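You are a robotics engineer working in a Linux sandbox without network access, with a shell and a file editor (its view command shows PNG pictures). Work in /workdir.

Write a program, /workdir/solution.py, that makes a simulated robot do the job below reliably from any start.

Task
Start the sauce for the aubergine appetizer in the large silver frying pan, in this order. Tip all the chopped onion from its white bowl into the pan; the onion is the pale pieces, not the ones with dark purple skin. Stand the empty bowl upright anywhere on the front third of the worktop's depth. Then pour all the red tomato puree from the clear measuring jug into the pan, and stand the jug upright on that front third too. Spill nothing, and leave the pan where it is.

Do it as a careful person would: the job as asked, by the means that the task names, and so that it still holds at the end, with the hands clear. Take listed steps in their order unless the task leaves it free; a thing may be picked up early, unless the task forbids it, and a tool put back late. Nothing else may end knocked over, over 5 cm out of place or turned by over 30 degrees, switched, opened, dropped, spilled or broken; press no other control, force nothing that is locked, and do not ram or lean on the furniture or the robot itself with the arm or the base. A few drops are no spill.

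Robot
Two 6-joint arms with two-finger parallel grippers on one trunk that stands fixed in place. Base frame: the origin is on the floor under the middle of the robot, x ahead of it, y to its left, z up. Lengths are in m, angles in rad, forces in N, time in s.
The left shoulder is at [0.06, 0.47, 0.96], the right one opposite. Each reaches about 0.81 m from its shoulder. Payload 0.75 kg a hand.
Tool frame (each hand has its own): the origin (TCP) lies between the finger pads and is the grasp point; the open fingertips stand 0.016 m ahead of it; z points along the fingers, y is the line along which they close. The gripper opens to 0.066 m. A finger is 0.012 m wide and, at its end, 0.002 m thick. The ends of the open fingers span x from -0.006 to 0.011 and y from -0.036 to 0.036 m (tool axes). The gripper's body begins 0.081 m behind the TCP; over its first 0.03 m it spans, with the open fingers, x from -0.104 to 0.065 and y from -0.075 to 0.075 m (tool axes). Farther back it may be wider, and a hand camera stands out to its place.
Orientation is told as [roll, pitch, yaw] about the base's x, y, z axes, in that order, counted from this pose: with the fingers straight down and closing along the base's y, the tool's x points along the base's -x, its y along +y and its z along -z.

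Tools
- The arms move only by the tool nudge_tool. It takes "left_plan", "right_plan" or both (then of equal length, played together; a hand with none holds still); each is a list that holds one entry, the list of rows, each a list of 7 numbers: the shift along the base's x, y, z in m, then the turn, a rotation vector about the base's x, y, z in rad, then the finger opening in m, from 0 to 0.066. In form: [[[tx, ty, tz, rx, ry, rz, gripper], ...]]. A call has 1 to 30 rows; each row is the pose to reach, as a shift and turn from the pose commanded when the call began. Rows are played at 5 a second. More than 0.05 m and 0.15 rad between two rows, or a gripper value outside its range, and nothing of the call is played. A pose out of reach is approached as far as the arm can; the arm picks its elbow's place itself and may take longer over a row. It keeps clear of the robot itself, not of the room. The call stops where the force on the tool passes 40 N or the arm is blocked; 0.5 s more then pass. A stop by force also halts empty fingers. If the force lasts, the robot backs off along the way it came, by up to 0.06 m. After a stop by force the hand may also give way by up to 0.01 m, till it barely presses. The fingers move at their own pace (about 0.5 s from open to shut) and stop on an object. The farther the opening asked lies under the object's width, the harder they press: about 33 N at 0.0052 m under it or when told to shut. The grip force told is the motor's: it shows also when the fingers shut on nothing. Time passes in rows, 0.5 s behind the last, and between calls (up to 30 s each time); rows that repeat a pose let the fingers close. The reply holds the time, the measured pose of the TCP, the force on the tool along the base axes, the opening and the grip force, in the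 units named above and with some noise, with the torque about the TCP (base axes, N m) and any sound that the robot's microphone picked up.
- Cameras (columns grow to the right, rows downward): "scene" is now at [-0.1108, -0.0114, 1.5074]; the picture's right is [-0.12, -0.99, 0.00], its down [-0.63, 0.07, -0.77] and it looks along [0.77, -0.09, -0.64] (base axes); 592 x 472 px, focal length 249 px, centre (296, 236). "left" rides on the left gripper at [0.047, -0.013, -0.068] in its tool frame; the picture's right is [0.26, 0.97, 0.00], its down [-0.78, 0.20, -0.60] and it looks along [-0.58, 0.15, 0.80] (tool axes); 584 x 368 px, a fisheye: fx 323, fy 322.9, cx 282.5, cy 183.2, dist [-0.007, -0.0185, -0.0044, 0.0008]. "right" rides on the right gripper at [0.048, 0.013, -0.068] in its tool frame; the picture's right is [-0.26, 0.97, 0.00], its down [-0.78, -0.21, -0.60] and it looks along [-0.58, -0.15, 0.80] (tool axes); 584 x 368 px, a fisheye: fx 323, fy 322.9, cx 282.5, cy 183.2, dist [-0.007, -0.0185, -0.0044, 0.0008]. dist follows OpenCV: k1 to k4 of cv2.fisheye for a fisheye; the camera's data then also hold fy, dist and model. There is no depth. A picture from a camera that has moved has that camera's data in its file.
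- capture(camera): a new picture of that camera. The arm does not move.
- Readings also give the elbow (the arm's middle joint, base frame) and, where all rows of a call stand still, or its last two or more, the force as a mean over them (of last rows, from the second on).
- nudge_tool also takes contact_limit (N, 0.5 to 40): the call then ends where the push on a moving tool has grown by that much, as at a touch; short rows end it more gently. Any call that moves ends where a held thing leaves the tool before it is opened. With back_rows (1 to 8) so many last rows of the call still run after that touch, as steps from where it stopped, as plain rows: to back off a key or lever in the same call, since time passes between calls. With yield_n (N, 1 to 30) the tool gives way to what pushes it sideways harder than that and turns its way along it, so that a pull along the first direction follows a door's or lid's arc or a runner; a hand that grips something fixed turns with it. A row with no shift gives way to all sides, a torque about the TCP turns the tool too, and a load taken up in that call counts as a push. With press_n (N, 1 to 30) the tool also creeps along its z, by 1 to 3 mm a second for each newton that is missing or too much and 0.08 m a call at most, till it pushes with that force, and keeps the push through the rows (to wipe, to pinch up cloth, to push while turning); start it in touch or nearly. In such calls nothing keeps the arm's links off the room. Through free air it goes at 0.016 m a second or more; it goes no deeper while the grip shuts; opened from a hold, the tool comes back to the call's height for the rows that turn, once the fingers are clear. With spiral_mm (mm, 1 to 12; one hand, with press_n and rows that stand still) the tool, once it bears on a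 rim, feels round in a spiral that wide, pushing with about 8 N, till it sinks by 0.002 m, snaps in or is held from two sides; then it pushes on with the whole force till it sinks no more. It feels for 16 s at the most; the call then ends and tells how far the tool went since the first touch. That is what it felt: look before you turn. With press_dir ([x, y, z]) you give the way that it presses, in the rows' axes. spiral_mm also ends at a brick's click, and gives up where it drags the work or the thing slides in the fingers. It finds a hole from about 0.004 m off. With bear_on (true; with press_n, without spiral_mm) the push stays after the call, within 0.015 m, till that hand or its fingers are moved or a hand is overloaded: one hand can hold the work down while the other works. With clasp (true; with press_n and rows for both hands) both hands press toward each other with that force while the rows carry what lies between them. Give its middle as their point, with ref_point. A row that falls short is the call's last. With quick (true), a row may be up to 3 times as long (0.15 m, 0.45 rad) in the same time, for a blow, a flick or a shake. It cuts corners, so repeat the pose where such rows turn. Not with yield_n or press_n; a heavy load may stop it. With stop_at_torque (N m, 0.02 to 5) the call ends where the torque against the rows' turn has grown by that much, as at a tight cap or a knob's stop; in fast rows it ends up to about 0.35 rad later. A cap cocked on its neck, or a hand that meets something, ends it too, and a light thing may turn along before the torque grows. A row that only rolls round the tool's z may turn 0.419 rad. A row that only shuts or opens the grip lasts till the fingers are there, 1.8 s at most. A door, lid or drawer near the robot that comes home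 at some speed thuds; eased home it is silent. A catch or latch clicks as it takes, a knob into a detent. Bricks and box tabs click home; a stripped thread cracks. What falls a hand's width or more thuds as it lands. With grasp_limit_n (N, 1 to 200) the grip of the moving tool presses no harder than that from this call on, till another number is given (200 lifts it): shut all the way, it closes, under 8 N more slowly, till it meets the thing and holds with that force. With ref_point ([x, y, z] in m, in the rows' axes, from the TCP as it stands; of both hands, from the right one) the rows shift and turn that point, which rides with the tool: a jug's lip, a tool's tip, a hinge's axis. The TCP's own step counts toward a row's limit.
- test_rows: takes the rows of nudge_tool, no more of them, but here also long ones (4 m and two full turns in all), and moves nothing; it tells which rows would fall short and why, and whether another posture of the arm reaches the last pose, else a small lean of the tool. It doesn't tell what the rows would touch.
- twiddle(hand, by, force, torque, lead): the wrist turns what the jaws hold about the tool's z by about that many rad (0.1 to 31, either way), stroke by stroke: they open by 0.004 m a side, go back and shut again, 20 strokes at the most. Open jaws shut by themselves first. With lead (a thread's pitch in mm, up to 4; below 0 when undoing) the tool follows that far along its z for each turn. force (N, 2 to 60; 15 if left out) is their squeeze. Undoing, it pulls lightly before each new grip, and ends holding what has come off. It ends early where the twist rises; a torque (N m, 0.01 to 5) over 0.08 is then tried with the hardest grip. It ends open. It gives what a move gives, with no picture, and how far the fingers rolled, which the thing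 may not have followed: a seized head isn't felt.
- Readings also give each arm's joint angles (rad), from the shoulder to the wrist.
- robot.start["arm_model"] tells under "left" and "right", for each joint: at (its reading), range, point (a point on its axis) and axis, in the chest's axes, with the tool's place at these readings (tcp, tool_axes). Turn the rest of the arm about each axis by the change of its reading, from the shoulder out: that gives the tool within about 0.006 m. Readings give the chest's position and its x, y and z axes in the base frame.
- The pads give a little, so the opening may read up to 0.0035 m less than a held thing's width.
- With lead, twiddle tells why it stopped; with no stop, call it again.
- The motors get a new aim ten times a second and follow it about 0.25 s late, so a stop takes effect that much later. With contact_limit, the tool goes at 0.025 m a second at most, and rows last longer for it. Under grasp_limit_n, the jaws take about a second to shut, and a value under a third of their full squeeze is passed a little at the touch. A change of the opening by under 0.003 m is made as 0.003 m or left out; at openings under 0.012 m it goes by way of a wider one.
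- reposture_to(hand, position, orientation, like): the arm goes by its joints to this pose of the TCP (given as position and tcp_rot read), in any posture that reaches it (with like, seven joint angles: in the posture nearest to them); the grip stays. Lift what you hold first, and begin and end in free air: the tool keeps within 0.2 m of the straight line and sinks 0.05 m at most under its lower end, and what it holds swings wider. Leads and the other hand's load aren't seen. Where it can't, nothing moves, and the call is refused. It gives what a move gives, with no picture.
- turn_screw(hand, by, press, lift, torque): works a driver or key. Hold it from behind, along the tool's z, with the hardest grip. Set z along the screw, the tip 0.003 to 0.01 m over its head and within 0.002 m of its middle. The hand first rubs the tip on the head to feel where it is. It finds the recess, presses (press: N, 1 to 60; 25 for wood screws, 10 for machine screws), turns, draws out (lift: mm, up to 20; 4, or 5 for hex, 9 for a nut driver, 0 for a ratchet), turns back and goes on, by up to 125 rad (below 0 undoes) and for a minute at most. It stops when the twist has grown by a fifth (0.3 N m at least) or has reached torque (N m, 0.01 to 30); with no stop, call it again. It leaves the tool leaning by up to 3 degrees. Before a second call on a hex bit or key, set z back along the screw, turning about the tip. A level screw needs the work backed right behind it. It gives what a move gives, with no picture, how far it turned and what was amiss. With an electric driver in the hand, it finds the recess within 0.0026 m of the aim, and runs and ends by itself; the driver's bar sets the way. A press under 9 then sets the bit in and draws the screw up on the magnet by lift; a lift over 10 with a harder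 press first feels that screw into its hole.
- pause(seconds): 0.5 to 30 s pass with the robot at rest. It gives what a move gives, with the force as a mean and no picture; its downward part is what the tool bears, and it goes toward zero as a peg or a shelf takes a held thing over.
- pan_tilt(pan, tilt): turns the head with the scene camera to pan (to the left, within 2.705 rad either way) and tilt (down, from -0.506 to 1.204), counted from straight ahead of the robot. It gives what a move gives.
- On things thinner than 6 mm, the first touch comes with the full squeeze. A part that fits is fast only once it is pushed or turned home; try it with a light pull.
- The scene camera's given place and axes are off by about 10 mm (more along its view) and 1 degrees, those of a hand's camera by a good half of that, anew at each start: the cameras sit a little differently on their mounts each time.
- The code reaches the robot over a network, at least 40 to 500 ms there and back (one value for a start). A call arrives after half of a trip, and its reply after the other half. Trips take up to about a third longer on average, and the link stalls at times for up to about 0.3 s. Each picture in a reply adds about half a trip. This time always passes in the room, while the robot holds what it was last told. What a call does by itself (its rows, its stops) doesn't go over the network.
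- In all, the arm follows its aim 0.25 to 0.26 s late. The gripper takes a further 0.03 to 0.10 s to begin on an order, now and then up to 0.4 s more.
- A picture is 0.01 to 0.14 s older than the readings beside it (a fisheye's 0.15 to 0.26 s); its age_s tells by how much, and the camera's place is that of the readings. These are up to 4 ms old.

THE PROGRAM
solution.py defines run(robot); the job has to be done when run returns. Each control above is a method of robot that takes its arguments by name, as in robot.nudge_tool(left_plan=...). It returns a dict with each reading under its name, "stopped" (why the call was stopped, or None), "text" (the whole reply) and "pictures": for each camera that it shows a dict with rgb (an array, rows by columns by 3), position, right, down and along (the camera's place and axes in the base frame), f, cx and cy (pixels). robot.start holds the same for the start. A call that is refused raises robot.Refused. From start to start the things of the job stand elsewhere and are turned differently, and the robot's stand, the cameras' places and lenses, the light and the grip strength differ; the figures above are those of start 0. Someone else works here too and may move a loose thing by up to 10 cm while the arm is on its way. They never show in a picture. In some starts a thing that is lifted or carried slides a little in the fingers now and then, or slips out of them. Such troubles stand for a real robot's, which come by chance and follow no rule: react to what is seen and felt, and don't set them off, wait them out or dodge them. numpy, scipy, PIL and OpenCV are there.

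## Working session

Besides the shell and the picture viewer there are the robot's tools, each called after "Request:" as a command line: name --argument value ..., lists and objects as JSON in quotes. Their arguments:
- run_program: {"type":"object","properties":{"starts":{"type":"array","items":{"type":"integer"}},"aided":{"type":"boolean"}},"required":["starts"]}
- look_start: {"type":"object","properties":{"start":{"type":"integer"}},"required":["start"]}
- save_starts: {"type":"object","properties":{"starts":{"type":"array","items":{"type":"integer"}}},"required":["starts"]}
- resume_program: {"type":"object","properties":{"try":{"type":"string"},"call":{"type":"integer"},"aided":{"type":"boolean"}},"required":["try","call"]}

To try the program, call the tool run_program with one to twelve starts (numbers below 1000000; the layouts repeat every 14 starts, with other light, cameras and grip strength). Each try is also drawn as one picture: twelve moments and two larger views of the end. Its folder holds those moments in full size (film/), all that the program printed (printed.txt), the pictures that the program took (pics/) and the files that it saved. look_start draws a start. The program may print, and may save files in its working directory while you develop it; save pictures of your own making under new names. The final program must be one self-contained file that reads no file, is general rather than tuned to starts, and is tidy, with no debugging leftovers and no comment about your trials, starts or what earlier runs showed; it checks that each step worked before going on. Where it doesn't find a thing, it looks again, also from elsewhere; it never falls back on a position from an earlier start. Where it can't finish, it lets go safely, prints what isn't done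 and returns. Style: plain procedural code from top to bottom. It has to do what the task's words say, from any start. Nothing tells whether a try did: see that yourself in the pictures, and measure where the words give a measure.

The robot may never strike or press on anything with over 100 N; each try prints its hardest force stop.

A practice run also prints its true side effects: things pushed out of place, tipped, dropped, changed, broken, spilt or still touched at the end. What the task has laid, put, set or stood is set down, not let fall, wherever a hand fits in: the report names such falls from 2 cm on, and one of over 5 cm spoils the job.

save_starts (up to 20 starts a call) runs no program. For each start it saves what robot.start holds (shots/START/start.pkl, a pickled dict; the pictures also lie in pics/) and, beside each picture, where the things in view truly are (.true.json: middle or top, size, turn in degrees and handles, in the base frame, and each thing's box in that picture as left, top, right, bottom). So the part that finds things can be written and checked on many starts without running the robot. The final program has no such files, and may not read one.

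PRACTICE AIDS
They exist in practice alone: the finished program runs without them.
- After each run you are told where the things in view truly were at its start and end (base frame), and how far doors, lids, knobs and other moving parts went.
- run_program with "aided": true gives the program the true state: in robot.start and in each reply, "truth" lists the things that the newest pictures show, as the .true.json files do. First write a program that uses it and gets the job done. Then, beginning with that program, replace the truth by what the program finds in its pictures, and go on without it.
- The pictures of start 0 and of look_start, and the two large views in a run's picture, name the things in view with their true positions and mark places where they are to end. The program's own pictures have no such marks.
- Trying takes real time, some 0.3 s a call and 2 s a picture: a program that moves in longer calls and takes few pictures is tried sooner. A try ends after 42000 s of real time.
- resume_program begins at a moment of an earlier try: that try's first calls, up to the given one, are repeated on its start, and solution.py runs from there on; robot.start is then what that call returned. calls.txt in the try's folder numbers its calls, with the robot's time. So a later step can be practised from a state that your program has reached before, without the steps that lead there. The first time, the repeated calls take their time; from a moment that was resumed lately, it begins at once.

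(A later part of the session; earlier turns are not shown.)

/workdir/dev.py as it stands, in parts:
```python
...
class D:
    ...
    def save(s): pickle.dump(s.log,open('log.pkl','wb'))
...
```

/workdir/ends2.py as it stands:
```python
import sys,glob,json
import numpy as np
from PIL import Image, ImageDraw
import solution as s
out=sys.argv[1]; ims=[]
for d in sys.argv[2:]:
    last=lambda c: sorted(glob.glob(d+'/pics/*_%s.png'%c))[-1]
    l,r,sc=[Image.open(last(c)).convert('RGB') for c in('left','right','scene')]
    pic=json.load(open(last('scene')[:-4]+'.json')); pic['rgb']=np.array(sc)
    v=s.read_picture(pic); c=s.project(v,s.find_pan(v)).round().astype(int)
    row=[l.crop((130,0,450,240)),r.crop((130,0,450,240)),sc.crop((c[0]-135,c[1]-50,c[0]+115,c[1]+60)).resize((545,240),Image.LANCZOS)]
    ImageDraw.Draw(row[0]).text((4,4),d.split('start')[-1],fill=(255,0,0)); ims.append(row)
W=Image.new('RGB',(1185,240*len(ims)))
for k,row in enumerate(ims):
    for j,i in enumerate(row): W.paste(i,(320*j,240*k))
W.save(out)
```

Request:
run_program --starts '[124,125,126,127,128,129,130,131,132,133,134,135]' --aided false

```text
start 124: the program ran to its end; ended at 223 s after 101 calls; force stops 0; side effects: none; picture: runs/021_start124/film.png
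truly, at the start (base frame, m): onion bowl middle [0.535, 0.265, 0.895], turned -144.0 degrees; frying pan middle [0.5, -0.103, 0.905], turned -90.0 degrees; tomato jug middle [0.565, -0.282, 0.92], turned -90.0 degrees
truly, at the end (base frame, m): onion bowl middle [0.528, 0.264, 0.895], turned -148.0 degrees; frying pan middle [0.5, -0.103, 0.905], turned -90.0 degrees; worktop top [0.532, 0.264, 0.86], turned -90.0 degrees; tomato jug middle [0.577, -0.27, 0.92], turned -100.0 degrees; oven temperature knob middle [0.382, -0.607, 0.811], turned to 0.0 degrees (shut 0.0, open 250.0); aubergine bowl middle [0.53, 0.8, 0.903], turned -90.0 degrees; oven mode knob middle [0.382, -0.722, 0.811], turned to 0.0 degrees (shut 0.0, open 120.0)
truly, parts that move: oven temperature knob turns from 0 (shut) to 250 (open) degrees: 0 at the start, 0 to 0 on the way, 0 at the end; oven mode knob turns from 0 (shut) to 120 (open) degrees: 0 at the start, 0 to 0 on the way, 0 at the end; kitchen scale tare button slides from 0 (shut) to 2 (open) mm: -0 at the start, -0 to -0 on the way, -0 at the end; top narrow drawer slides from 0 (shut) to 380 (open) mm: 0 at the start, 0 to 0 on the way, 0 at the end; second narrow drawer slides from 0 (shut) to 380 (open) mm: 0 at the start, 0 to 0 on the way, 0 at the end
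Done: the bowl and the jug are emptied into the pan and stand on the front third.

start 125: the program ran to its end; ended at 182 s after 99 calls; force stops 0; side effects: none; picture: runs/021_start125/film.png
truly, at the start (base frame, m): onion bowl middle [0.557, 0.284, 0.895], turned 76.0 degrees; frying pan middle [0.5, -0.103, 0.905], turned -90.0 degrees; worktop top [0.532, 0.264, 0.86], turned -90.0 degrees; tomato jug middle [0.565, -0.282, 0.92], turned -90.0 degrees
truly, at the end (base frame, m): onion bowl middle [0.55, 0.288, 0.895], turned 74.0 degrees; frying pan middle [0.499, -0.103, 0.905], turned -91.0 degrees; worktop top [0.532, 0.264, 0.86], turned -90.0 degrees; tomato jug middle [0.569, -0.268, 0.92], turned -98.0 degrees; oven temperature knob middle [0.382, -0.607, 0.811], turned to 0.0 degrees (shut 0.0, open 250.0); oven mode knob middle [0.382, -0.722, 0.811], turned to 0.0 degrees (shut 0.0, open 120.0); aubergine bowl middle [0.53, 0.8, 0.903], turned -90.0 degrees
truly, parts that move: oven temperature knob turns from 0 (shut) to 250 (open) degrees: 0 at the start, 0 to 0 on the way, 0 at the end; oven mode knob turns from 0 (shut) to 120 (open) degrees: 0 at the start, 0 to 0 on the way, 0 at the end; kitchen scale tare button slides from 0 (shut) to 2 (open) mm: -0 at the start, -0 to -0 on the way, -0 at the end; top narrow drawer slides from 0 (shut) to 380 (open) mm: 0 at the start, 0 to 0 on the way, 0 at the end; second narrow drawer slides from 0 (shut) to 380 (open) mm: 0 at the start, 0 to 0 on the way, 0 at the end
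Done: the bowl and the jug are emptied into the pan and stand on the front third.

start 126: the program ran to its end; ended at 180 s after 91 calls; force stops 0; side effects: none; picture: runs/021_start126/film.png
truly, at the start (base frame, m): onion bowl middle [0.574, 0.279, 0.895], turned 169.0 degrees; frying pan middle [0.55, -0.103, 0.905], turned -90.0 degrees; tomato jug middle [0.615, -0.282, 0.92], turned -90.0 degrees; aubergine bowl middle [0.58, 0.8, 0.903], turned -90.0 degrees
truly, at the end (base frame, m): onion bowl middle [0.575, 0.285, 0.895], turned 167.0 degrees; frying pan middle [0.55, -0.103, 0.905], turned -90.0 degrees; worktop top [0.582, 0.264, 0.86], turned -90.0 degrees; tomato jug middle [0.616, -0.266, 0.92], turned -96.0 degrees; oven temperature knob middle [0.432, -0.607, 0.811], turned to 0.0 degrees (shut 0.0, open 250.0); oven mode knob middle [0.432, -0.722, 0.811], turned to 0.0 degrees (shut 0.0, open 120.0); aubergine bowl middle [0.58, 0.8, 0.903], turned -90.0 degrees
truly, parts that move: oven temperature knob turns from 0 (shut) to 250 (open) degrees: 0 at the start, 0 to 0 on the way, 0 at the end; oven mode knob turns from 0 (shut) to 120 (open) degrees: 0 at the start, 0 to 0 on the way, 0 at the end; kitchen scale tare button slides from 0 (shut) to 2 (open) mm: -0 at the start, -0 to -0 on the way, -0 at the end; top narrow drawer slides from 0 (shut) to 380 (open) mm: 0 at the start, 0 to 0 on the way, 0 at the end; second narrow drawer slides from 0 (shut) to 380 (open) mm: 0 at the start, 0 to 0 on the way, 0 at the end
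Done: the bowl and the jug are emptied into the pan and stand on the front third.

start 127: the program ran to its end; ended at 180 s after 93 calls; force stops 0; side effects: none; picture: runs/021_start127/film.png
truly, at the start (base frame, m): onion bowl middle [0.556, 0.276, 0.895], turned 27.0 degrees; frying pan middle [0.5, -0.103, 0.905], turned -90.0 degrees; worktop top [0.532, 0.264, 0.86], turned -90.0 degrees; tomato jug middle [0.565, -0.282, 0.92], turned -90.0 degrees; aubergine bowl middle [0.53, 0.8, 0.903], turned -90.0 degrees
truly, at the end (base frame, m): onion bowl middle [0.55, 0.281, 0.895], turned 24.0 degrees; frying pan middle [0.5, -0.103, 0.905], turned -90.0 degrees; worktop top [0.532, 0.264, 0.86], turned -90.0 degrees; tomato jug middle [0.58, -0.269, 0.92], turned -97.0 degrees; oven temperature knob middle [0.382, -0.607, 0.811], turned to 0.0 degrees (shut 0.0, open 250.0); aubergine bowl middle [0.53, 0.8, 0.903], turned -90.0 degrees; oven mode knob middle [0.382, -0.722, 0.811], turned to 0.0 degrees (shut 0.0, open 120.0)
truly, parts that move: oven temperature knob turns from 0 (shut) to 250 (open) degrees: 0 at the start, 0 to 0 on the way, 0 at the end; oven mode knob turns from 0 (shut) to 120 (open) degrees: 0 at the start, 0 to 0 on the way, 0 at the end; kitchen scale tare button slides from 0 (shut) to 2 (open) mm: -0 at the start, -0 to -0 on the way, -0 at the end; top narrow drawer slides from 0 (shut) to 380 (open) mm: 0 at the start, 0 to 0 on the way, 0 at the end; second narrow drawer slides from 0 (shut) to 380 (open) mm: 0 at the start, 0 to 0 on the way, 0 at the end
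Done: the bowl and the jug are emptied into the pan and stand on the front third.

start 128: the program ran to its end; ended at 166 s after 93 calls; force stops 0; side effects: none; picture: runs/021_start128/film.png
truly, at the start (base frame, m): onion bowl middle [0.459, 0.237, 0.895], turned 153.0 degrees; frying pan middle [0.45, -0.153, 0.905], turned -90.0 degrees; worktop top [0.482, 0.214, 0.86], turned -90.0 degrees; tomato jug middle [0.515, -0.332, 0.92], turned -90.0 degrees
truly, at the end (base frame, m): onion bowl middle [0.463, 0.244, 0.895], turned 169.0 degrees; frying pan middle [0.449, -0.153, 0.905], turned -91.0 degrees; worktop top [0.482, 0.214, 0.86], turned -90.0 degrees; tomato jug middle [0.514, -0.322, 0.92], turned -100.0 degrees; aubergine bowl middle [0.48, 0.75, 0.903], turned -90.0 degrees; oven temperature knob middle [0.332, -0.657, 0.811], turned to 0.0 degrees (shut 0.0, open 250.0); oven mode knob middle [0.332, -0.772, 0.811], turned to 0.0 degrees (shut 0.0, open 120.0); aubergine middle [0.685, 0.649, 0.923], turned -98.0 degrees; garlic bulb middle [0.69, 0.49, 0.908], turned -90.0 degrees; tablespoon middle [0.65, -0.5, 0.869], turned 0.0 degrees
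truly, parts that move: oven temperature knob turns from 0 (shut) to 250 (open) degrees: 0 at the start, 0 to 0 on the way, 0 at the end; oven mode knob turns from 0 (shut) to 120 (open) degrees: 0 at the start, 0 to 0 on the way, 0 at the end; kitchen scale tare button slides from 0 (shut) to 2 (open) mm: -0 at the start, -0 to -0 on the way, -0 at the end; top narrow drawer slides from 0 (shut) to 380 (open) mm: 0 at the start, 0 to 0 on the way, 0 at the end; second narrow drawer slides from 0 (shut) to 380 (open) mm: 0 at the start, 0 to 0 on the way, 0 at the end
Done: the bowl and the jug are emptied into the pan and stand on the front third.

start 129: the program ran to its end; ended at 166 s after 97 calls; force stops 0; side effects: none; picture: runs/021_start129/film.png
truly, at the start (base frame, m): onion bowl middle [0.567, 0.223, 0.895], turned 7.0 degrees; frying pan middle [0.5, -0.153, 0.905], turned -90.0 degrees; worktop top [0.532, 0.214, 0.86], turned -90.0 degrees; tomato jug middle [0.565, -0.332, 0.92], turned -90.0 degrees
truly, at the end (base frame, m): onion bowl middle [0.561, 0.224, 0.895], turned 15.0 degrees; frying pan middle [0.5, -0.153, 0.905], turned -90.0 degrees; worktop top [0.532, 0.214, 0.86], turned -90.0 degrees; tomato jug middle [0.578, -0.317, 0.92], turned -98.0 degrees; aubergine bowl middle [0.53, 0.75, 0.903], turned -90.0 degrees; oven temperature knob middle [0.382, -0.657, 0.811], turned to 0.0 degrees (shut 0.0, open 250.0); oven mode knob middle [0.382, -0.772, 0.811], turned to 0.0 degrees (shut 0.0, open 120.0)
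truly, parts that move: oven temperature knob turns from 0 (shut) to 250 (open) degrees: 0 at the start, 0 to 0 on the way, 0 at the end; oven mode knob turns from 0 (shut) to 120 (open) degrees: 0 at the start, 0 to 0 on the way, 0 at the end; kitchen scale tare button slides from 0 (shut) to 2 (open) mm: -0 at the start, -0 to -0 on the way, -0 at the end; top narrow drawer slides from 0 (shut) to 380 (open) mm: 0 at the start, 0 to 0 on the way, 0 at the end; second narrow drawer slides from 0 (shut) to 380 (open) mm: 0 at the start, 0 to 0 on the way, 0 at the end
Done: the bowl and the jug are emptied into the pan and stand on the front third.

start 130: the program ran to its end; ended at 182 s after 97 calls; force stops 0; side effects: none; picture: runs/021_start130/film.png
truly, at the start (base frame, m): onion bowl middle [0.514, 0.268, 0.895], turned -41.0 degrees; frying pan middle [0.5, -0.103, 0.905], turned -90.0 degrees; tomato jug middle [0.565, -0.282, 0.92], turned -90.0 degrees
truly, at the end (base frame, m): onion bowl middle [0.521, 0.266, 0.895], turned -35.0 degrees; frying pan middle [0.499, -0.103, 0.905], turned -90.0 degrees; worktop top [0.532, 0.264, 0.86], turned -90.0 degrees; tomato jug middle [0.572, -0.277, 0.92], turned -101.0 degrees; oven temperature knob middle [0.382, -0.607, 0.811], turned to 0.0 degrees (shut 0.0, open 250.0); oven mode knob middle [0.382, -0.722, 0.811], turned to 0.0 degrees (shut 0.0, open 120.0); aubergine bowl middle [0.53, 0.8, 0.903], turned -90.0 degrees
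truly, parts that move: oven temperature knob turns from 0 (shut) to 250 (open) degrees: 0 at the start, 0 to 0 on the way, 0 at the end; oven mode knob turns from 0 (shut) to 120 (open) degrees: 0 at the start, 0 to 0 on the way, 0 at the end; kitchen scale tare button slides from 0 (shut) to 2 (open) mm: -0 at the start, -0 to -0 on the way, -0 at the end; top narrow drawer slides from 0 (shut) to 380 (open) mm: 0 at the start, 0 to 0 on the way, 0 at the end; second narrow drawer slides from 0 (shut) to 380 (open) mm: 0 at the start, 0 to 0 on the way, 0 at the end
Done: the bowl and the jug are emptied into the pan and stand on the front third.

start 131: the program ran to its end; ended at 182 s after 101 calls; force stops 0; side effects: none; picture: runs/021_start131/film.png
truly, at the start (base frame, m): onion bowl middle [0.58, 0.273, 0.895], turned -71.0 degrees; frying pan middle [0.55, -0.103, 0.905], turned -90.0 degrees; tomato jug middle [0.615, -0.282, 0.92], turned -90.0 degrees; aubergine bowl middle [0.58, 0.8, 0.903], turned -90.0 degrees
truly, at the end (base frame, m): onion bowl middle [0.583, 0.275, 0.895], turned -61.0 degrees; frying pan middle [0.55, -0.103, 0.905], turned -90.0 degrees; worktop top [0.582, 0.264, 0.86], turned -90.0 degrees; tomato jug middle [0.623, -0.269, 0.92], turned -90.0 degrees; oven temperature knob middle [0.432, -0.607, 0.811], turned to 0.0 degrees (shut 0.0, open 250.0); oven mode knob middle [0.432, -0.722, 0.811], turned to 0.0 degrees (shut 0.0, open 120.0); aubergine bowl middle [0.58, 0.8, 0.903], turned -90.0 degrees
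truly, parts that move: oven temperature knob turns from 0 (shut) to 250 (open) degrees: 0 at the start, 0 to 0 on the way, 0 at the end; oven mode knob turns from 0 (shut) to 120 (open) degrees: 0 at the start, 0 to 0 on the way, 0 at the end; kitchen scale tare button slides from 0 (shut) to 2 (open) mm: -0 at the start, -0 to -0 on the way, -0 at the end; top narrow drawer slides from 0 (shut) to 380 (open) mm: 0 at the start, 0 to 0 on the way, 0 at the end; second narrow drawer slides from 0 (shut) to 380 (open) mm: 0 at the start, 0 to 0 on the way, 0 at the end
Done: the bowl and the jug are emptied into the pan and stand on the front third.

start 132: the program ran to its end; ended at 174 s after 97 calls; force stops 0; side effects: none; picture: runs/021_start132/film.png
truly, at the start (base frame, m): onion bowl middle [0.556, 0.26, 0.895], turned -172.0 degrees; frying pan middle [0.5, -0.103, 0.905], turned -90.0 degrees; tomato jug middle [0.565, -0.282, 0.92], turned -90.0 degrees
truly, at the end (base frame, m): onion bowl middle [0.566, 0.28, 0.895], turned -166.0 degrees; frying pan middle [0.5, -0.103, 0.905], turned -90.0 degrees; worktop top [0.532, 0.264, 0.86], turned -90.0 degrees; tomato jug middle [0.577, -0.283, 0.92], turned -112.0 degrees; oven temperature knob middle [0.382, -0.607, 0.811], turned to 0.0 degrees (shut 0.0, open 250.0); oven mode knob middle [0.382, -0.722, 0.811], turned to 0.0 degrees (shut 0.0, open 120.0); aubergine bowl middle [0.53, 0.8, 0.903], turned -90.0 degrees
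truly, parts that move: oven temperature knob turns from 0 (shut) to 250 (open) degrees: 0 at the start, 0 to 0 on the way, 0 at the end; oven mode knob turns from 0 (shut) to 120 (open) degrees: 0 at the start, 0 to 0 on the way, 0 at the end; kitchen scale tare button slides from 0 (shut) to 2 (open) mm: -0 at the start, -0 to -0 on the way, -0 at the end; top narrow drawer slides from 0 (shut) to 380 (open) mm: 0 at the start, 0 to 0 on the way, 0 at the end; second narrow drawer slides from 0 (shut) to 380 (open) mm: 0 at the start, 0 to 0 on the way, 0 at the end
Done: the bowl and the jug are emptied into the pan and stand on the front third.

start 133: the program ran to its end; ended at 181 s after 107 calls; force stops 0; side effects: none; picture: runs/021_start133/film.png
truly, at the start (base frame, m): onion bowl middle [0.618, 0.218, 0.895], turned 3.0 degrees; frying pan middle [0.55, -0.153, 0.905], turned -90.0 degrees; worktop top [0.582, 0.214, 0.86], turned -90.0 degrees; tomato jug middle [0.615, -0.332, 0.92], turned -90.0 degrees; aubergine bowl middle [0.58, 0.75, 0.903], turned -90.0 degrees
truly, at the end (base frame, m): onion bowl middle [0.618, 0.218, 0.895], turned 10.0 degrees; frying pan middle [0.55, -0.153, 0.905], turned -90.0 degrees; worktop top [0.582, 0.214, 0.86], turned -90.0 degrees; tomato jug middle [0.647, -0.321, 0.92], turned -87.0 degrees; aubergine bowl middle [0.58, 0.75, 0.903], turned -90.0 degrees; oven temperature knob middle [0.432, -0.657, 0.811], turned to 0.0 degrees (shut 0.0, open 250.0); oven mode knob middle [0.432, -0.772, 0.811], turned to 0.0 degrees (shut 0.0, open 120.0)
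truly, parts that move: oven temperature knob turns from 0 (shut) to 250 (open) degrees: 0 at the start, 0 to 0 on the way, 0 at the end; oven mode knob turns from 0 (shut) to 120 (open) degrees: 0 at the start, 0 to 0 on the way, 0 at the end; kitchen scale tare button slides from 0 (shut) to 2 (open) mm: -0 at the start, -0 to -0 on the way, -0 at the end; top narrow drawer slides from 0 (shut) to 380 (open) mm: 0 at the start, 0 to 0 on the way, 0 at the end; second narrow drawer slides from 0 (shut) to 380 (open) mm: 0 at the start, 0 to 0 on the way, 0 at the end
Done: the bowl and the jug are emptied into the pan and stand on the front third.

start 134: the program ran to its end; ended at 190 s after 95 calls; force stops 0; side effects: none; picture: runs/021_start134/film.png
truly, at the start (base frame, m): onion bowl middle [0.501, 0.284, 0.895], turned 111.0 degrees; frying pan middle [0.45, -0.103, 0.905], turned -90.0 degrees; worktop top [0.482, 0.264, 0.86], turned -90.0 degrees; tomato jug middle [0.515, -0.282, 0.92], turned -90.0 degrees
truly, at the end (base frame, m): onion bowl middle [0.508, 0.28, 0.895], turned 123.0 degrees; frying pan middle [0.45, -0.103, 0.905], turned -90.0 degrees; worktop top [0.482, 0.264, 0.86], turned -90.0 degrees; tomato jug middle [0.52, -0.275, 0.92], turned -116.0 degrees; oven temperature knob middle [0.332, -0.607, 0.811], turned to 0.0 degrees (shut 0.0, open 250.0); aubergine bowl middle [0.48, 0.8, 0.903], turned -90.0 degrees; oven mode knob middle [0.332, -0.722, 0.811], turned to 0.0 degrees (shut 0.0, open 120.0); garlic bulb middle [0.69, 0.54, 0.908], turned -90.0 degrees; aubergine middle [0.685, 0.699, 0.923], turned -98.0 degrees
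truly, parts that move: oven temperature knob turns from 0 (shut) to 250 (open) degrees: 0 at the start, 0 to 0 on the way, 0 at the end; oven mode knob turns from 0 (shut) to 120 (open) degrees: 0 at the start, 0 to 0 on the way, 0 at the end; kitchen scale tare button slides from 0 (shut) to 2 (open) mm: -0 at the start, -0 to -0 on the way, -0 at the end; top narrow drawer slides from 0 (shut) to 380 (open) mm: 0 at the start, 0 to 0 on the way, 0 at the end; second narrow drawer slides from 0 (shut) to 380 (open) mm: 0 at the start, 0 to 0 on the way, 0 at the end
Done: the bowl and the jug are emptied into the pan and stand on the front third.

start 135: the program ran to its end; ended at 168 s after 98 calls; force stops 0; side effects: none; picture: runs/021_start135/film.png
truly, at the start (base frame, m): onion bowl middle [0.462, 0.236, 0.895], turned 75.0 degrees; frying pan middle [0.45, -0.153, 0.905], turned -90.0 degrees; worktop top [0.482, 0.214, 0.86], turned -90.0 degrees; tomato jug middle [0.515, -0.332, 0.92], turned -90.0 degrees
truly, at the end (base frame, m): onion bowl middle [0.465, 0.236, 0.895], turned 76.0 degrees; frying pan middle [0.449, -0.153, 0.905], turned -90.0 degrees; worktop top [0.482, 0.214, 0.86], turned -90.0 degrees; tomato jug middle [0.541, -0.326, 0.92], turned -87.0 degrees; aubergine bowl middle [0.48, 0.75, 0.903], turned -90.0 degrees; oven temperature knob middle [0.332, -0.657, 0.811], turned to 0.0 degrees (shut 0.0, open 250.0); garlic bulb middle [0.69, 0.49, 0.908], turned -90.0 degrees; aubergine middle [0.685, 0.649, 0.923], turned -98.0 degrees; oven mode knob middle [0.332, -0.772, 0.811], turned to 0.0 degrees (shut 0.0, open 120.0); tablespoon middle [0.65, -0.5, 0.869], turned 0.0 degrees
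truly, parts that move: oven temperature knob turns from 0 (shut) to 250 (open) degrees: 0 at the start, 0 to 0 on the way, 0 at the end; oven mode knob turns from 0 (shut) to 120 (open) degrees: 0 at the start, 0 to 0 on the way, 0 at the end; kitchen scale tare button slides from 0 (shut) to 2 (open) mm: -0 at the start, -0 to -0 on the way, -0 at the end; top narrow drawer slides from 0 (shut) to 380 (open) mm: 0 at the start, 0 to 0 on the way, 0 at the end; second narrow drawer slides from 0 (shut) to 380 (open) mm: 0 at the start, 0 to 0 on the way, 0 at the end
Done: the bowl and the jug are emptied into the pan and stand on the front third.
```

```bash
cd /workdir; cmp solution.py runs/021_start124/solution.py && cp solution.py solution_021.py; python3 ends2.py v/m1.png runs/021_start12[4-9]; python3 ends2.py v/m2.png runs/021_start13[0-5]; python3 - <<'E'
from PIL import Image
for f in ('v/m1.png','v/m2.png'):
    i=Image.open(f); i.resize((int(i.width*.8),int(i.height*.8)),Image.LANCZOS).save(f)
for n,w,b,j in ((124,.532,.528,.577),(125,.532,.55,.569),(126,.582,.575,.616),(127,.532,.55,.58),(128,.482,.463,.514),(129,.532,.561,.578),(130,.532,.521,.572),(131,.582,.583,.623),(132,.532,.566,.577),(133,.582,.618,.647),(134,.482,.508,.52),(135,.482,.465,.541)):
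    e=w-.125; print(n,'bowl %.3f..%.3f jug %.3f..%.3f'%(b-e-.079,b-e+.079,j-e-.05,j-e+.05),end='; ')
E
```

```text
124 bowl 0.042..0.200 jug 0.120..0.220; 125 bowl 0.064..0.222 jug 0.112..0.212; 126 bowl 0.039..0.197 jug 0.109..0.209; 127 bowl 0.064..0.222 jug 0.123..0.223; 128 bowl 0.027..0.185 jug 0.107..0.207; 129 bowl 0.075..0.233 jug 0.121..0.221; 130 bowl 0.035..0.193 jug 0.115..0.215; 131 bowl 0.047..0.205 jug 0.116..0.216; 132 bowl 0.080..0.238 jug 0.120..0.220; 133 bowl 0.082..0.240 jug 0.140..0.240; 134 bowl 0.072..0.230 jug 0.113..0.213; 135 bowl 0.029..0.187 jug 0.134..0.234; 
```

View /workdir/v/m1.png

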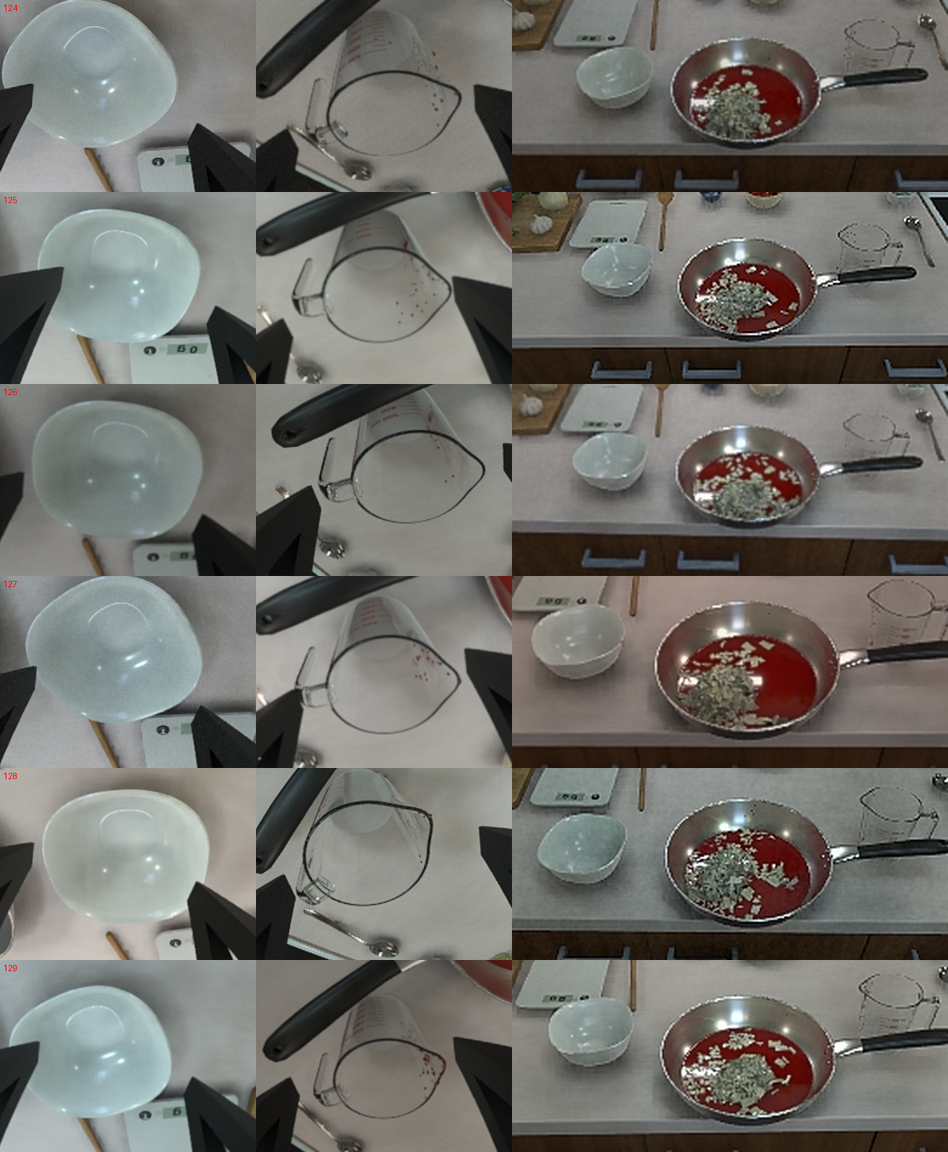

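View /workdir/v/m2.png

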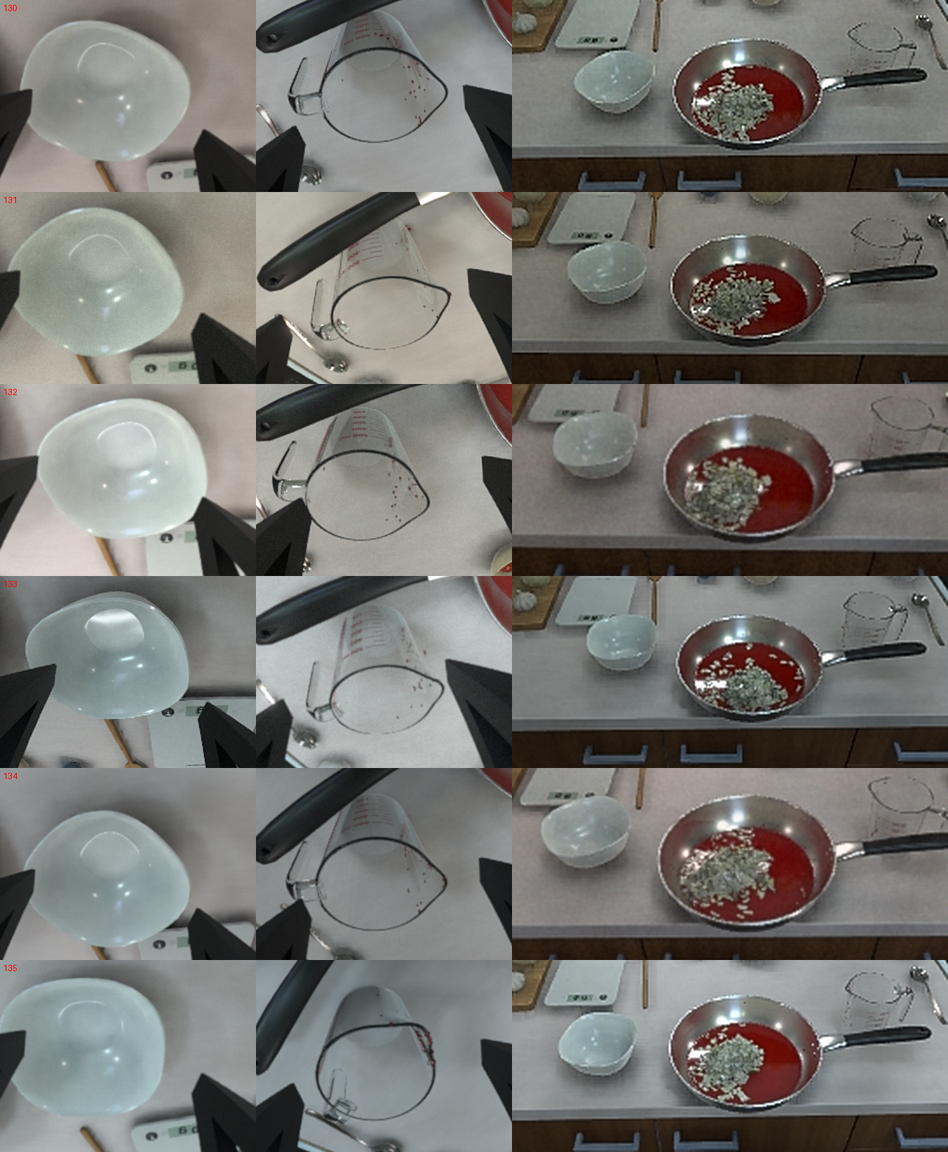

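Request:
run_program --starts '[136,137,138,139,140,141,142,143,144,145,146,147]' --aided false

```text
start 136: the program ran to its end; ended at 168 s after 98 calls; force stops 0; side effects: none; picture: runs/022_start136/film.png
truly, at the start (base frame, m): onion bowl middle [0.489, 0.282, 0.895], turned -104.0 degrees; frying pan middle [0.45, -0.103, 0.905], turned -90.0 degrees; worktop top [0.482, 0.264, 0.86], turned -90.0 degrees; tomato jug middle [0.515, -0.282, 0.92], turned -90.0 degrees
truly, at the end (base frame, m): onion bowl middle [0.483, 0.286, 0.895], turned -108.0 degrees; frying pan middle [0.45, -0.103, 0.905], turned -90.0 degrees; worktop top [0.482, 0.264, 0.86], turned -90.0 degrees; tomato jug middle [0.522, -0.284, 0.92], turned -109.0 degrees; oven temperature knob middle [0.332, -0.607, 0.811], turned to 0.0 degrees (shut 0.0, open 250.0); aubergine bowl middle [0.48, 0.8, 0.903], turned -90.0 degrees; oven mode knob middle [0.332, -0.722, 0.811], turned to 0.0 degrees (shut 0.0, open 120.0); garlic bulb middle [0.69, 0.54, 0.908], turned -90.0 degrees; aubergine middle [0.685, 0.699, 0.923], turned -98.0 degrees
truly, parts that move: oven temperature knob turns from 0 (shut) to 250 (open) degrees: 0 at the start, 0 to 0 on the way, 0 at the end; oven mode knob turns from 0 (shut) to 120 (open) degrees: 0 at the start, 0 to 0 on the way, 0 at the end; kitchen scale tare button slides from 0 (shut) to 2 (open) mm: -0 at the start, -0 to -0 on the way, -0 at the end; top narrow drawer slides from 0 (shut) to 380 (open) mm: 0 at the start, 0 to 0 on the way, 0 at the end; second narrow drawer slides from 0 (shut) to 380 (open) mm: 0 at the start, 0 to 0 on the way, 0 at the end
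Done: the bowl and the jug are emptied into the pan and stand on the front third.

start 137: the program ran to its end; ended at 214 s after 97 calls; force stops 0; side effects: none; picture: runs/022_start137/film.png
truly, at the start (base frame, m): onion bowl middle [0.565, 0.27, 0.895], turned 95.0 degrees; frying pan middle [0.5, -0.103, 0.905], turned -90.0 degrees; worktop top [0.532, 0.264, 0.86], turned -90.0 degrees; tomato jug middle [0.565, -0.282, 0.92], turned -90.0 degrees
truly, at the end (base frame, m): onion bowl middle [0.563, 0.273, 0.895], turned 100.0 degrees; frying pan middle [0.499, -0.103, 0.905], turned -90.0 degrees; worktop top [0.532, 0.264, 0.86], turned -90.0 degrees; tomato jug middle [0.584, -0.272, 0.92], turned -97.0 degrees; oven temperature knob middle [0.382, -0.607, 0.811], turned to 0.0 degrees (shut 0.0, open 250.0); oven mode knob middle [0.382, -0.722, 0.811], turned to 0.0 degrees (shut 0.0, open 120.0); aubergine bowl middle [0.53, 0.8, 0.903], turned -90.0 degrees
truly, parts that move: oven temperature knob turns from 0 (shut) to 250 (open) degrees: 0 at the start, 0 to 0 on the way, 0 at the end; oven mode knob turns from 0 (shut) to 120 (open) degrees: 0 at the start, 0 to 0 on the way, 0 at the end; kitchen scale tare button slides from 0 (shut) to 2 (open) mm: -0 at the start, -0 to -0 on the way, -0 at the end; top narrow drawer slides from 0 (shut) to 380 (open) mm: 0 at the start, 0 to 0 on the way, 0 at the end; second narrow drawer slides from 0 (shut) to 380 (open) mm: 0 at the start, 0 to 0 on the way, 0 at the end
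Done: the bowl and the jug are emptied into the pan and stand on the front third.

start 138: the program ran to its end; ended at 182 s after 101 calls; force stops 0; side effects: none; picture: runs/022_start138/film.png
truly, at the start (base frame, m): onion bowl middle [0.535, 0.265, 0.895], turned -144.0 degrees; frying pan middle [0.5, -0.103, 0.905], turned -90.0 degrees; tomato jug middle [0.565, -0.282, 0.92], turned -90.0 degrees
truly, at the end (base frame, m): onion bowl middle [0.536, 0.266, 0.895], turned -146.0 degrees; frying pan middle [0.5, -0.103, 0.905], turned -90.0 degrees; worktop top [0.532, 0.264, 0.86], turned -90.0 degrees; tomato jug middle [0.591, -0.273, 0.92], turned -84.0 degrees; oven temperature knob middle [0.382, -0.607, 0.811], turned to 0.0 degrees (shut 0.0, open 250.0); aubergine bowl middle [0.53, 0.8, 0.903], turned -90.0 degrees; oven mode knob middle [0.382, -0.722, 0.811], turned to 0.0 degrees (shut 0.0, open 120.0)
truly, parts that move: oven temperature knob turns from 0 (shut) to 250 (open) degrees: 0 at the start, 0 to 0 on the way, 0 at the end; oven mode knob turns from 0 (shut) to 120 (open) degrees: 0 at the start, 0 to 0 on the way, 0 at the end; kitchen scale tare button slides from 0 (shut) to 2 (open) mm: -0 at the start, -0 to -0 on the way, -0 at the end; top narrow drawer slides from 0 (shut) to 380 (open) mm: 0 at the start, 0 to 0 on the way, 0 at the end; second narrow drawer slides from 0 (shut) to 380 (open) mm: 0 at the start, 0 to 0 on the way, 0 at the end
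Done: the bowl and the jug are emptied into the pan and stand on the front third.

start 139: the program ran to its end; ended at 187 s after 100 calls; force stops 0; side effects: none; picture: runs/022_start139/film.png
truly, at the start (base frame, m): onion bowl middle [0.557, 0.284, 0.895], turned 76.0 degrees; frying pan middle [0.5, -0.103, 0.905], turned -90.0 degrees; worktop top [0.532, 0.264, 0.86], turned -90.0 degrees; tomato jug middle [0.565, -0.282, 0.92], turned -90.0 degrees
truly, at the end (base frame, m): onion bowl middle [0.552, 0.288, 0.895], turned 73.0 degrees; frying pan middle [0.499, -0.103, 0.905], turned -90.0 degrees; worktop top [0.532, 0.264, 0.86], turned -90.0 degrees; tomato jug middle [0.592, -0.274, 0.92], turned -92.0 degrees; oven temperature knob middle [0.382, -0.607, 0.811], turned to 0.0 degrees (shut 0.0, open 250.0); oven mode knob middle [0.382, -0.722, 0.811], turned to 0.0 degrees (shut 0.0, open 120.0); aubergine bowl middle [0.53, 0.8, 0.903], turned -90.0 degrees
truly, parts that move: oven temperature knob turns from 0 (shut) to 250 (open) degrees: 0 at the start, 0 to 0 on the way, 0 at the end; oven mode knob turns from 0 (shut) to 120 (open) degrees: 0 at the start, 0 to 0 on the way, 0 at the end; kitchen scale tare button slides from 0 (shut) to 2 (open) mm: -0 at the start, -0 to -0 on the way, -0 at the end; top narrow drawer slides from 0 (shut) to 380 (open) mm: 0 at the start, 0 to 0 on the way, 0 at the end; second narrow drawer slides from 0 (shut) to 380 (open) mm: 0 at the start, 0 to 0 on the way, 0 at the end
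Done: the bowl and the jug are emptied into the pan and stand on the front third.

start 140: the program ran to its end; ended at 176 s after 94 calls; force stops 0; side effects: none; picture: runs/022_start140/film.png
truly, at the start (base frame, m): onion bowl middle [0.574, 0.279, 0.895], turned 169.0 degrees; frying pan middle [0.55, -0.103, 0.905], turned -90.0 degrees; tomato jug middle [0.615, -0.282, 0.92], turned -90.0 degrees; aubergine bowl middle [0.58, 0.8, 0.903], turned -90.0 degrees
truly, at the end (base frame, m): onion bowl middle [0.57, 0.28, 0.895], turned 173.0 degrees; frying pan middle [0.55, -0.103, 0.905], turned -90.0 degrees; worktop top [0.582, 0.264, 0.86], turned -90.0 degrees; tomato jug middle [0.627, -0.272, 0.92], turned -90.0 degrees; oven temperature knob middle [0.432, -0.607, 0.811], turned to 0.0 degrees (shut 0.0, open 250.0); oven mode knob middle [0.432, -0.722, 0.811], turned to 0.0 degrees (shut 0.0, open 120.0); aubergine bowl middle [0.58, 0.8, 0.903], turned -90.0 degrees
truly, parts that move: oven temperature knob turns from 0 (shut) to 250 (open) degrees: 0 at the start, 0 to 0 on the way, 0 at the end; oven mode knob turns from 0 (shut) to 120 (open) degrees: 0 at the start, 0 to 0 on the way, 0 at the end; kitchen scale tare button slides from 0 (shut) to 2 (open) mm: -0 at the start, -0 to -0 on the way, -0 at the end; top narrow drawer slides from 0 (shut) to 380 (open) mm: 0 at the start, 0 to 0 on the way, 0 at the end; second narrow drawer slides from 0 (shut) to 380 (open) mm: 0 at the start, 0 to 0 on the way, 0 at the end
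Done: the bowl and the jug are emptied into the pan and stand on the front third.

start 141: the program ran to its end; ended at 185 s after 94 calls; force stops 0; side effects: none; picture: runs/022_start141/film.png
truly, at the start (base frame, m): onion bowl middle [0.556, 0.276, 0.895], turned 27.0 degrees; frying pan middle [0.5, -0.103, 0.905], turned -90.0 degrees; worktop top [0.532, 0.264, 0.86], turned -90.0 degrees; tomato jug middle [0.565, -0.282, 0.92], turned -90.0 degrees
truly, at the end (base frame, m): onion bowl middle [0.55, 0.281, 0.895], turned 24.0 degrees; frying pan middle [0.5, -0.103, 0.905], turned -90.0 degrees; worktop top [0.532, 0.264, 0.86], turned -90.0 degrees; tomato jug middle [0.576, -0.274, 0.92], turned -97.0 degrees; oven temperature knob middle [0.382, -0.607, 0.811], turned to 0.0 degrees (shut 0.0, open 250.0); oven mode knob middle [0.382, -0.722, 0.811], turned to 0.0 degrees (shut 0.0, open 120.0); aubergine bowl middle [0.53, 0.8, 0.903], turned -90.0 degrees
truly, parts that move: oven temperature knob turns from 0 (shut) to 250 (open) degrees: 0 at the start, 0 to 0 on the way, 0 at the end; oven mode knob turns from 0 (shut) to 120 (open) degrees: 0 at the start, 0 to 0 on the way, 0 at the end; kitchen scale tare button slides from 0 (shut) to 2 (open) mm: -0 at the start, -0 to -0 on the way, -0 at the end; top narrow drawer slides from 0 (shut) to 380 (open) mm: 0 at the start, 0 to 0 on the way, 0 at the end; second narrow drawer slides from 0 (shut) to 380 (open) mm: 0 at the start, 0 to 0 on the way, 0 at the end
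Done: the bowl and the jug are emptied into the pan and stand on the front third.

start 142: the program ran to its end; ended at 192 s after 98 calls; force stops 0; side effects: none; picture: runs/022_start142/film.png
truly, at the start (base frame, m): onion bowl middle [0.459, 0.237, 0.895], turned 153.0 degrees; frying pan middle [0.45, -0.153, 0.905], turned -90.0 degrees; worktop top [0.482, 0.214, 0.86], turned -90.0 degrees; tomato jug middle [0.515, -0.332, 0.92], turned -90.0 degrees; aubergine bowl middle [0.48, 0.75, 0.903], turned -90.0 degrees
truly, at the end (base frame, m): onion bowl middle [0.462, 0.246, 0.895], turned 166.0 degrees; frying pan middle [0.449, -0.153, 0.905], turned -91.0 degrees; worktop top [0.482, 0.214, 0.86], turned -90.0 degrees; tomato jug middle [0.506, -0.327, 0.92], turned -104.0 degrees; aubergine bowl middle [0.48, 0.75, 0.903], turned -90.0 degrees; oven temperature knob middle [0.332, -0.657, 0.811], turned to 0.0 degrees (shut 0.0, open 250.0); oven mode knob middle [0.332, -0.772, 0.811], turned to 0.0 degrees (shut 0.0, open 120.0); aubergine middle [0.685, 0.649, 0.923], turned -98.0 degrees; garlic bulb middle [0.69, 0.49, 0.908], turned -90.0 degrees
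truly, parts that move: oven temperature knob turns from 0 (shut) to 250 (open) degrees: 0 at the start, 0 to 0 on the way, 0 at the end; oven mode knob turns from 0 (shut) to 120 (open) degrees: 0 at the start, 0 to 0 on the way, 0 at the end; kitchen scale tare button slides from 0 (shut) to 2 (open) mm: -0 at the start, -0 to -0 on the way, -0 at the end; top narrow drawer slides from 0 (shut) to 380 (open) mm: 0 at the start, 0 to 0 on the way, 0 at the end; second narrow drawer slides from 0 (shut) to 380 (open) mm: 0 at the start, 0 to 0 on the way, 0 at the end
Done: the bowl and the jug are emptied into the pan and stand on the front third.

start 143: the program ran to its end; ended at 159 s after 90 calls; force stops 0; side effects: none; picture: runs/022_start143/film.png
truly, at the start (base frame, m): onion bowl middle [0.567, 0.223, 0.895], turned 7.0 degrees; frying pan middle [0.5, -0.153, 0.905], turned -90.0 degrees; worktop top [0.532, 0.214, 0.86], turned -90.0 degrees; tomato jug middle [0.565, -0.332, 0.92], turned -90.0 degrees; aubergine bowl middle [0.53, 0.75, 0.903], turned -90.0 degrees
truly, at the end (base frame, m): onion bowl middle [0.571, 0.221, 0.895], turned 11.0 degrees; frying pan middle [0.5, -0.153, 0.905], turned -90.0 degrees; worktop top [0.532, 0.214, 0.86], turned -90.0 degrees; tomato jug middle [0.574, -0.326, 0.92], turned -111.0 degrees; oven temperature knob middle [0.382, -0.657, 0.811], turned to 0.0 degrees (shut 0.0, open 250.0); aubergine bowl middle [0.53, 0.75, 0.903], turned -90.0 degrees; oven mode knob middle [0.382, -0.772, 0.811], turned to 0.0 degrees (shut 0.0, open 120.0)
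truly, parts that move: oven temperature knob turns from 0 (shut) to 250 (open) degrees: 0 at the start, 0 to 0 on the way, 0 at the end; oven mode knob turns from 0 (shut) to 120 (open) degrees: 0 at the start, 0 to 0 on the way, 0 at the end; kitchen scale tare button slides from 0 (shut) to 2 (open) mm: -0 at the start, -0 to -0 on the way, -0 at the end; top narrow drawer slides from 0 (shut) to 380 (open) mm: 0 at the start, 0 to 0 on the way, 0 at the end; second narrow drawer slides from 0 (shut) to 380 (open) mm: 0 at the start, 0 to 0 on the way, 0 at the end
Done: the bowl and the jug are emptied into the pan and stand on the front third.

start 144: the program ran to its end; ended at 198 s after 98 calls; force stops 0; side effects: none; picture: runs/022_start144/film.png
truly, at the start (base frame, m): onion bowl middle [0.514, 0.268, 0.895], turned -41.0 degrees; frying pan middle [0.5, -0.103, 0.905], turned -90.0 degrees; tomato jug middle [0.565, -0.282, 0.92], turned -90.0 degrees
truly, at the end (base frame, m): onion bowl middle [0.517, 0.27, 0.895], turned -38.0 degrees; frying pan middle [0.499, -0.103, 0.905], turned -90.0 degrees; worktop top [0.532, 0.264, 0.86], turned -90.0 degrees; tomato jug middle [0.56, -0.277, 0.92], turned -101.0 degrees; oven temperature knob middle [0.382, -0.607, 0.811], turned to 0.0 degrees (shut 0.0, open 250.0); oven mode knob middle [0.382, -0.722, 0.811], turned to 0.0 degrees (shut 0.0, open 120.0); aubergine bowl middle [0.53, 0.8, 0.903], turned -90.0 degrees
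truly, parts that move: oven temperature knob turns from 0 (shut) to 250 (open) degrees: 0 at the start, 0 to 0 on the way, 0 at the end; oven mode knob turns from 0 (shut) to 120 (open) degrees: 0 at the start, 0 to 0 on the way, 0 at the end; kitchen scale tare button slides from 0 (shut) to 2 (open) mm: -0 at the start, -0 to -0 on the way, -0 at the end; top narrow drawer slides from 0 (shut) to 380 (open) mm: 0 at the start, 0 to 0 on the way, 0 at the end; second narrow drawer slides from 0 (shut) to 380 (open) mm: 0 at the start, 0 to 0 on the way, 0 at the end
Done: the bowl and the jug are emptied into the pan and stand on the front third.

start 145: the program ran to its end; ended at 208 s after 107 calls; force stops 0; side effects: none; picture: runs/022_start145/film.png
truly, at the start (base frame, m): onion bowl middle [0.58, 0.273, 0.895], turned -71.0 degrees; frying pan middle [0.55, -0.103, 0.905], turned -90.0 degrees; worktop top [0.582, 0.264, 0.86], turned -90.0 degrees; tomato jug middle [0.615, -0.282, 0.92], turned -90.0 degrees
truly, at the end (base frame, m): onion bowl middle [0.572, 0.276, 0.895], turned -73.0 degrees; frying pan middle [0.55, -0.103, 0.905], turned -90.0 degrees; worktop top [0.582, 0.264, 0.86], turned -90.0 degrees; tomato jug middle [0.626, -0.268, 0.92], turned -88.0 degrees; oven temperature knob middle [0.432, -0.607, 0.811], turned to 0.0 degrees (shut 0.0, open 250.0); oven mode knob middle [0.432, -0.722, 0.811], turned to 0.0 degrees (shut 0.0, open 120.0); aubergine bowl middle [0.58, 0.8, 0.903], turned -90.0 degrees
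truly, parts that move: oven temperature knob turns from 0 (shut) to 250 (open) degrees: 0 at the start, 0 to 0 on the way, 0 at the end; oven mode knob turns from 0 (shut) to 120 (open) degrees: 0 at the start, 0 to 0 on the way, 0 at the end; kitchen scale tare button slides from 0 (shut) to 2 (open) mm: -0 at the start, -0 to -0 on the way, -0 at the end; top narrow drawer slides from 0 (shut) to 380 (open) mm: 0 at the start, 0 to 0 on the way, 0 at the end; second narrow drawer slides from 0 (shut) to 380 (open) mm: 0 at the start, 0 to 0 on the way, 0 at the end
Done: the bowl and the jug are emptied into the pan and stand on the front third.

start 146: the program ran to its end; ended at 196 s after 106 calls; force stops 0; side effects: none; picture: runs/022_start146/film.png
truly, at the start (base frame, m): onion bowl middle [0.556, 0.26, 0.895], turned -172.0 degrees; frying pan middle [0.5, -0.103, 0.905], turned -90.0 degrees; tomato jug middle [0.565, -0.282, 0.92], turned -90.0 degrees; aubergine bowl middle [0.53, 0.8, 0.903], turned -90.0 degrees
truly, at the end (base frame, m): onion bowl middle [0.552, 0.282, 0.895], turned -166.0 degrees; frying pan middle [0.5, -0.103, 0.905], turned -90.0 degrees; worktop top [0.532, 0.264, 0.86], turned -90.0 degrees; tomato jug middle [0.573, -0.267, 0.92], turned -99.0 degrees; oven temperature knob middle [0.382, -0.607, 0.811], turned to 0.0 degrees (shut 0.0, open 250.0); aubergine bowl middle [0.53, 0.8, 0.903], turned -90.0 degrees; oven mode knob middle [0.382, -0.722, 0.811], turned to 0.0 degrees (shut 0.0, open 120.0)
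truly, parts that move: oven temperature knob turns from 0 (shut) to 250 (open) degrees: 0 at the start, 0 to 0 on the way, 0 at the end; oven mode knob turns from 0 (shut) to 120 (open) degrees: 0 at the start, 0 to 0 on the way, 0 at the end; kitchen scale tare button slides from 0 (shut) to 2 (open) mm: -0 at the start, -0 to -0 on the way, -0 at the end; top narrow drawer slides from 0 (shut) to 380 (open) mm: 0 at the start, 0 to 0 on the way, 0 at the end; second narrow drawer slides from 0 (shut) to 380 (open) mm: 0 at the start, 0 to 0 on the way, 0 at the end
Done: the bowl and the jug are emptied into the pan and stand on the front third.

start 147: the program ran to its end; ended at 180 s after 107 calls; force stops 0; side effects: none; picture: runs/022_start147/film.png
truly, at the start (base frame, m): onion bowl middle [0.618, 0.218, 0.895], turned 3.0 degrees; frying pan middle [0.55, -0.153, 0.905], turned -90.0 degrees; worktop top [0.582, 0.214, 0.86], turned -90.0 degrees; tomato jug middle [0.615, -0.332, 0.92], turned -90.0 degrees
truly, at the end (base frame, m): onion bowl middle [0.578, 0.221, 0.895], turned -13.0 degrees; frying pan middle [0.549, -0.153, 0.905], turned -90.0 degrees; worktop top [0.582, 0.214, 0.86], turned -90.0 degrees; tomato jug middle [0.608, -0.333, 0.92], turned -99.0 degrees; oven temperature knob middle [0.432, -0.657, 0.811], turned to 0.0 degrees (shut 0.0, open 250.0); aubergine bowl middle [0.58, 0.75, 0.903], turned -90.0 degrees; oven mode knob middle [0.432, -0.772, 0.811], turned to 0.0 degrees (shut 0.0, open 120.0)
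truly, parts that move: oven temperature knob turns from 0 (shut) to 250 (open) degrees: 0 at the start, 0 to 0 on the way, 0 at the end; oven mode knob turns from 0 (shut) to 120 (open) degrees: 0 at the start, 0 to 0 on the way, 0 at the end; kitchen scale tare button slides from 0 (shut) to 2 (open) mm: -0 at the start, -0 to -0 on the way, -0 at the end; top narrow drawer slides from 0 (shut) to 380 (open) mm: 0 at the start, 0 to 0 on the way, 0 at the end; second narrow drawer slides from 0 (shut) to 380 (open) mm: 0 at the start, 0 to 0 on the way, 0 at the end
Done: the bowl and the jug are emptied into the pan and stand on the front third.
```

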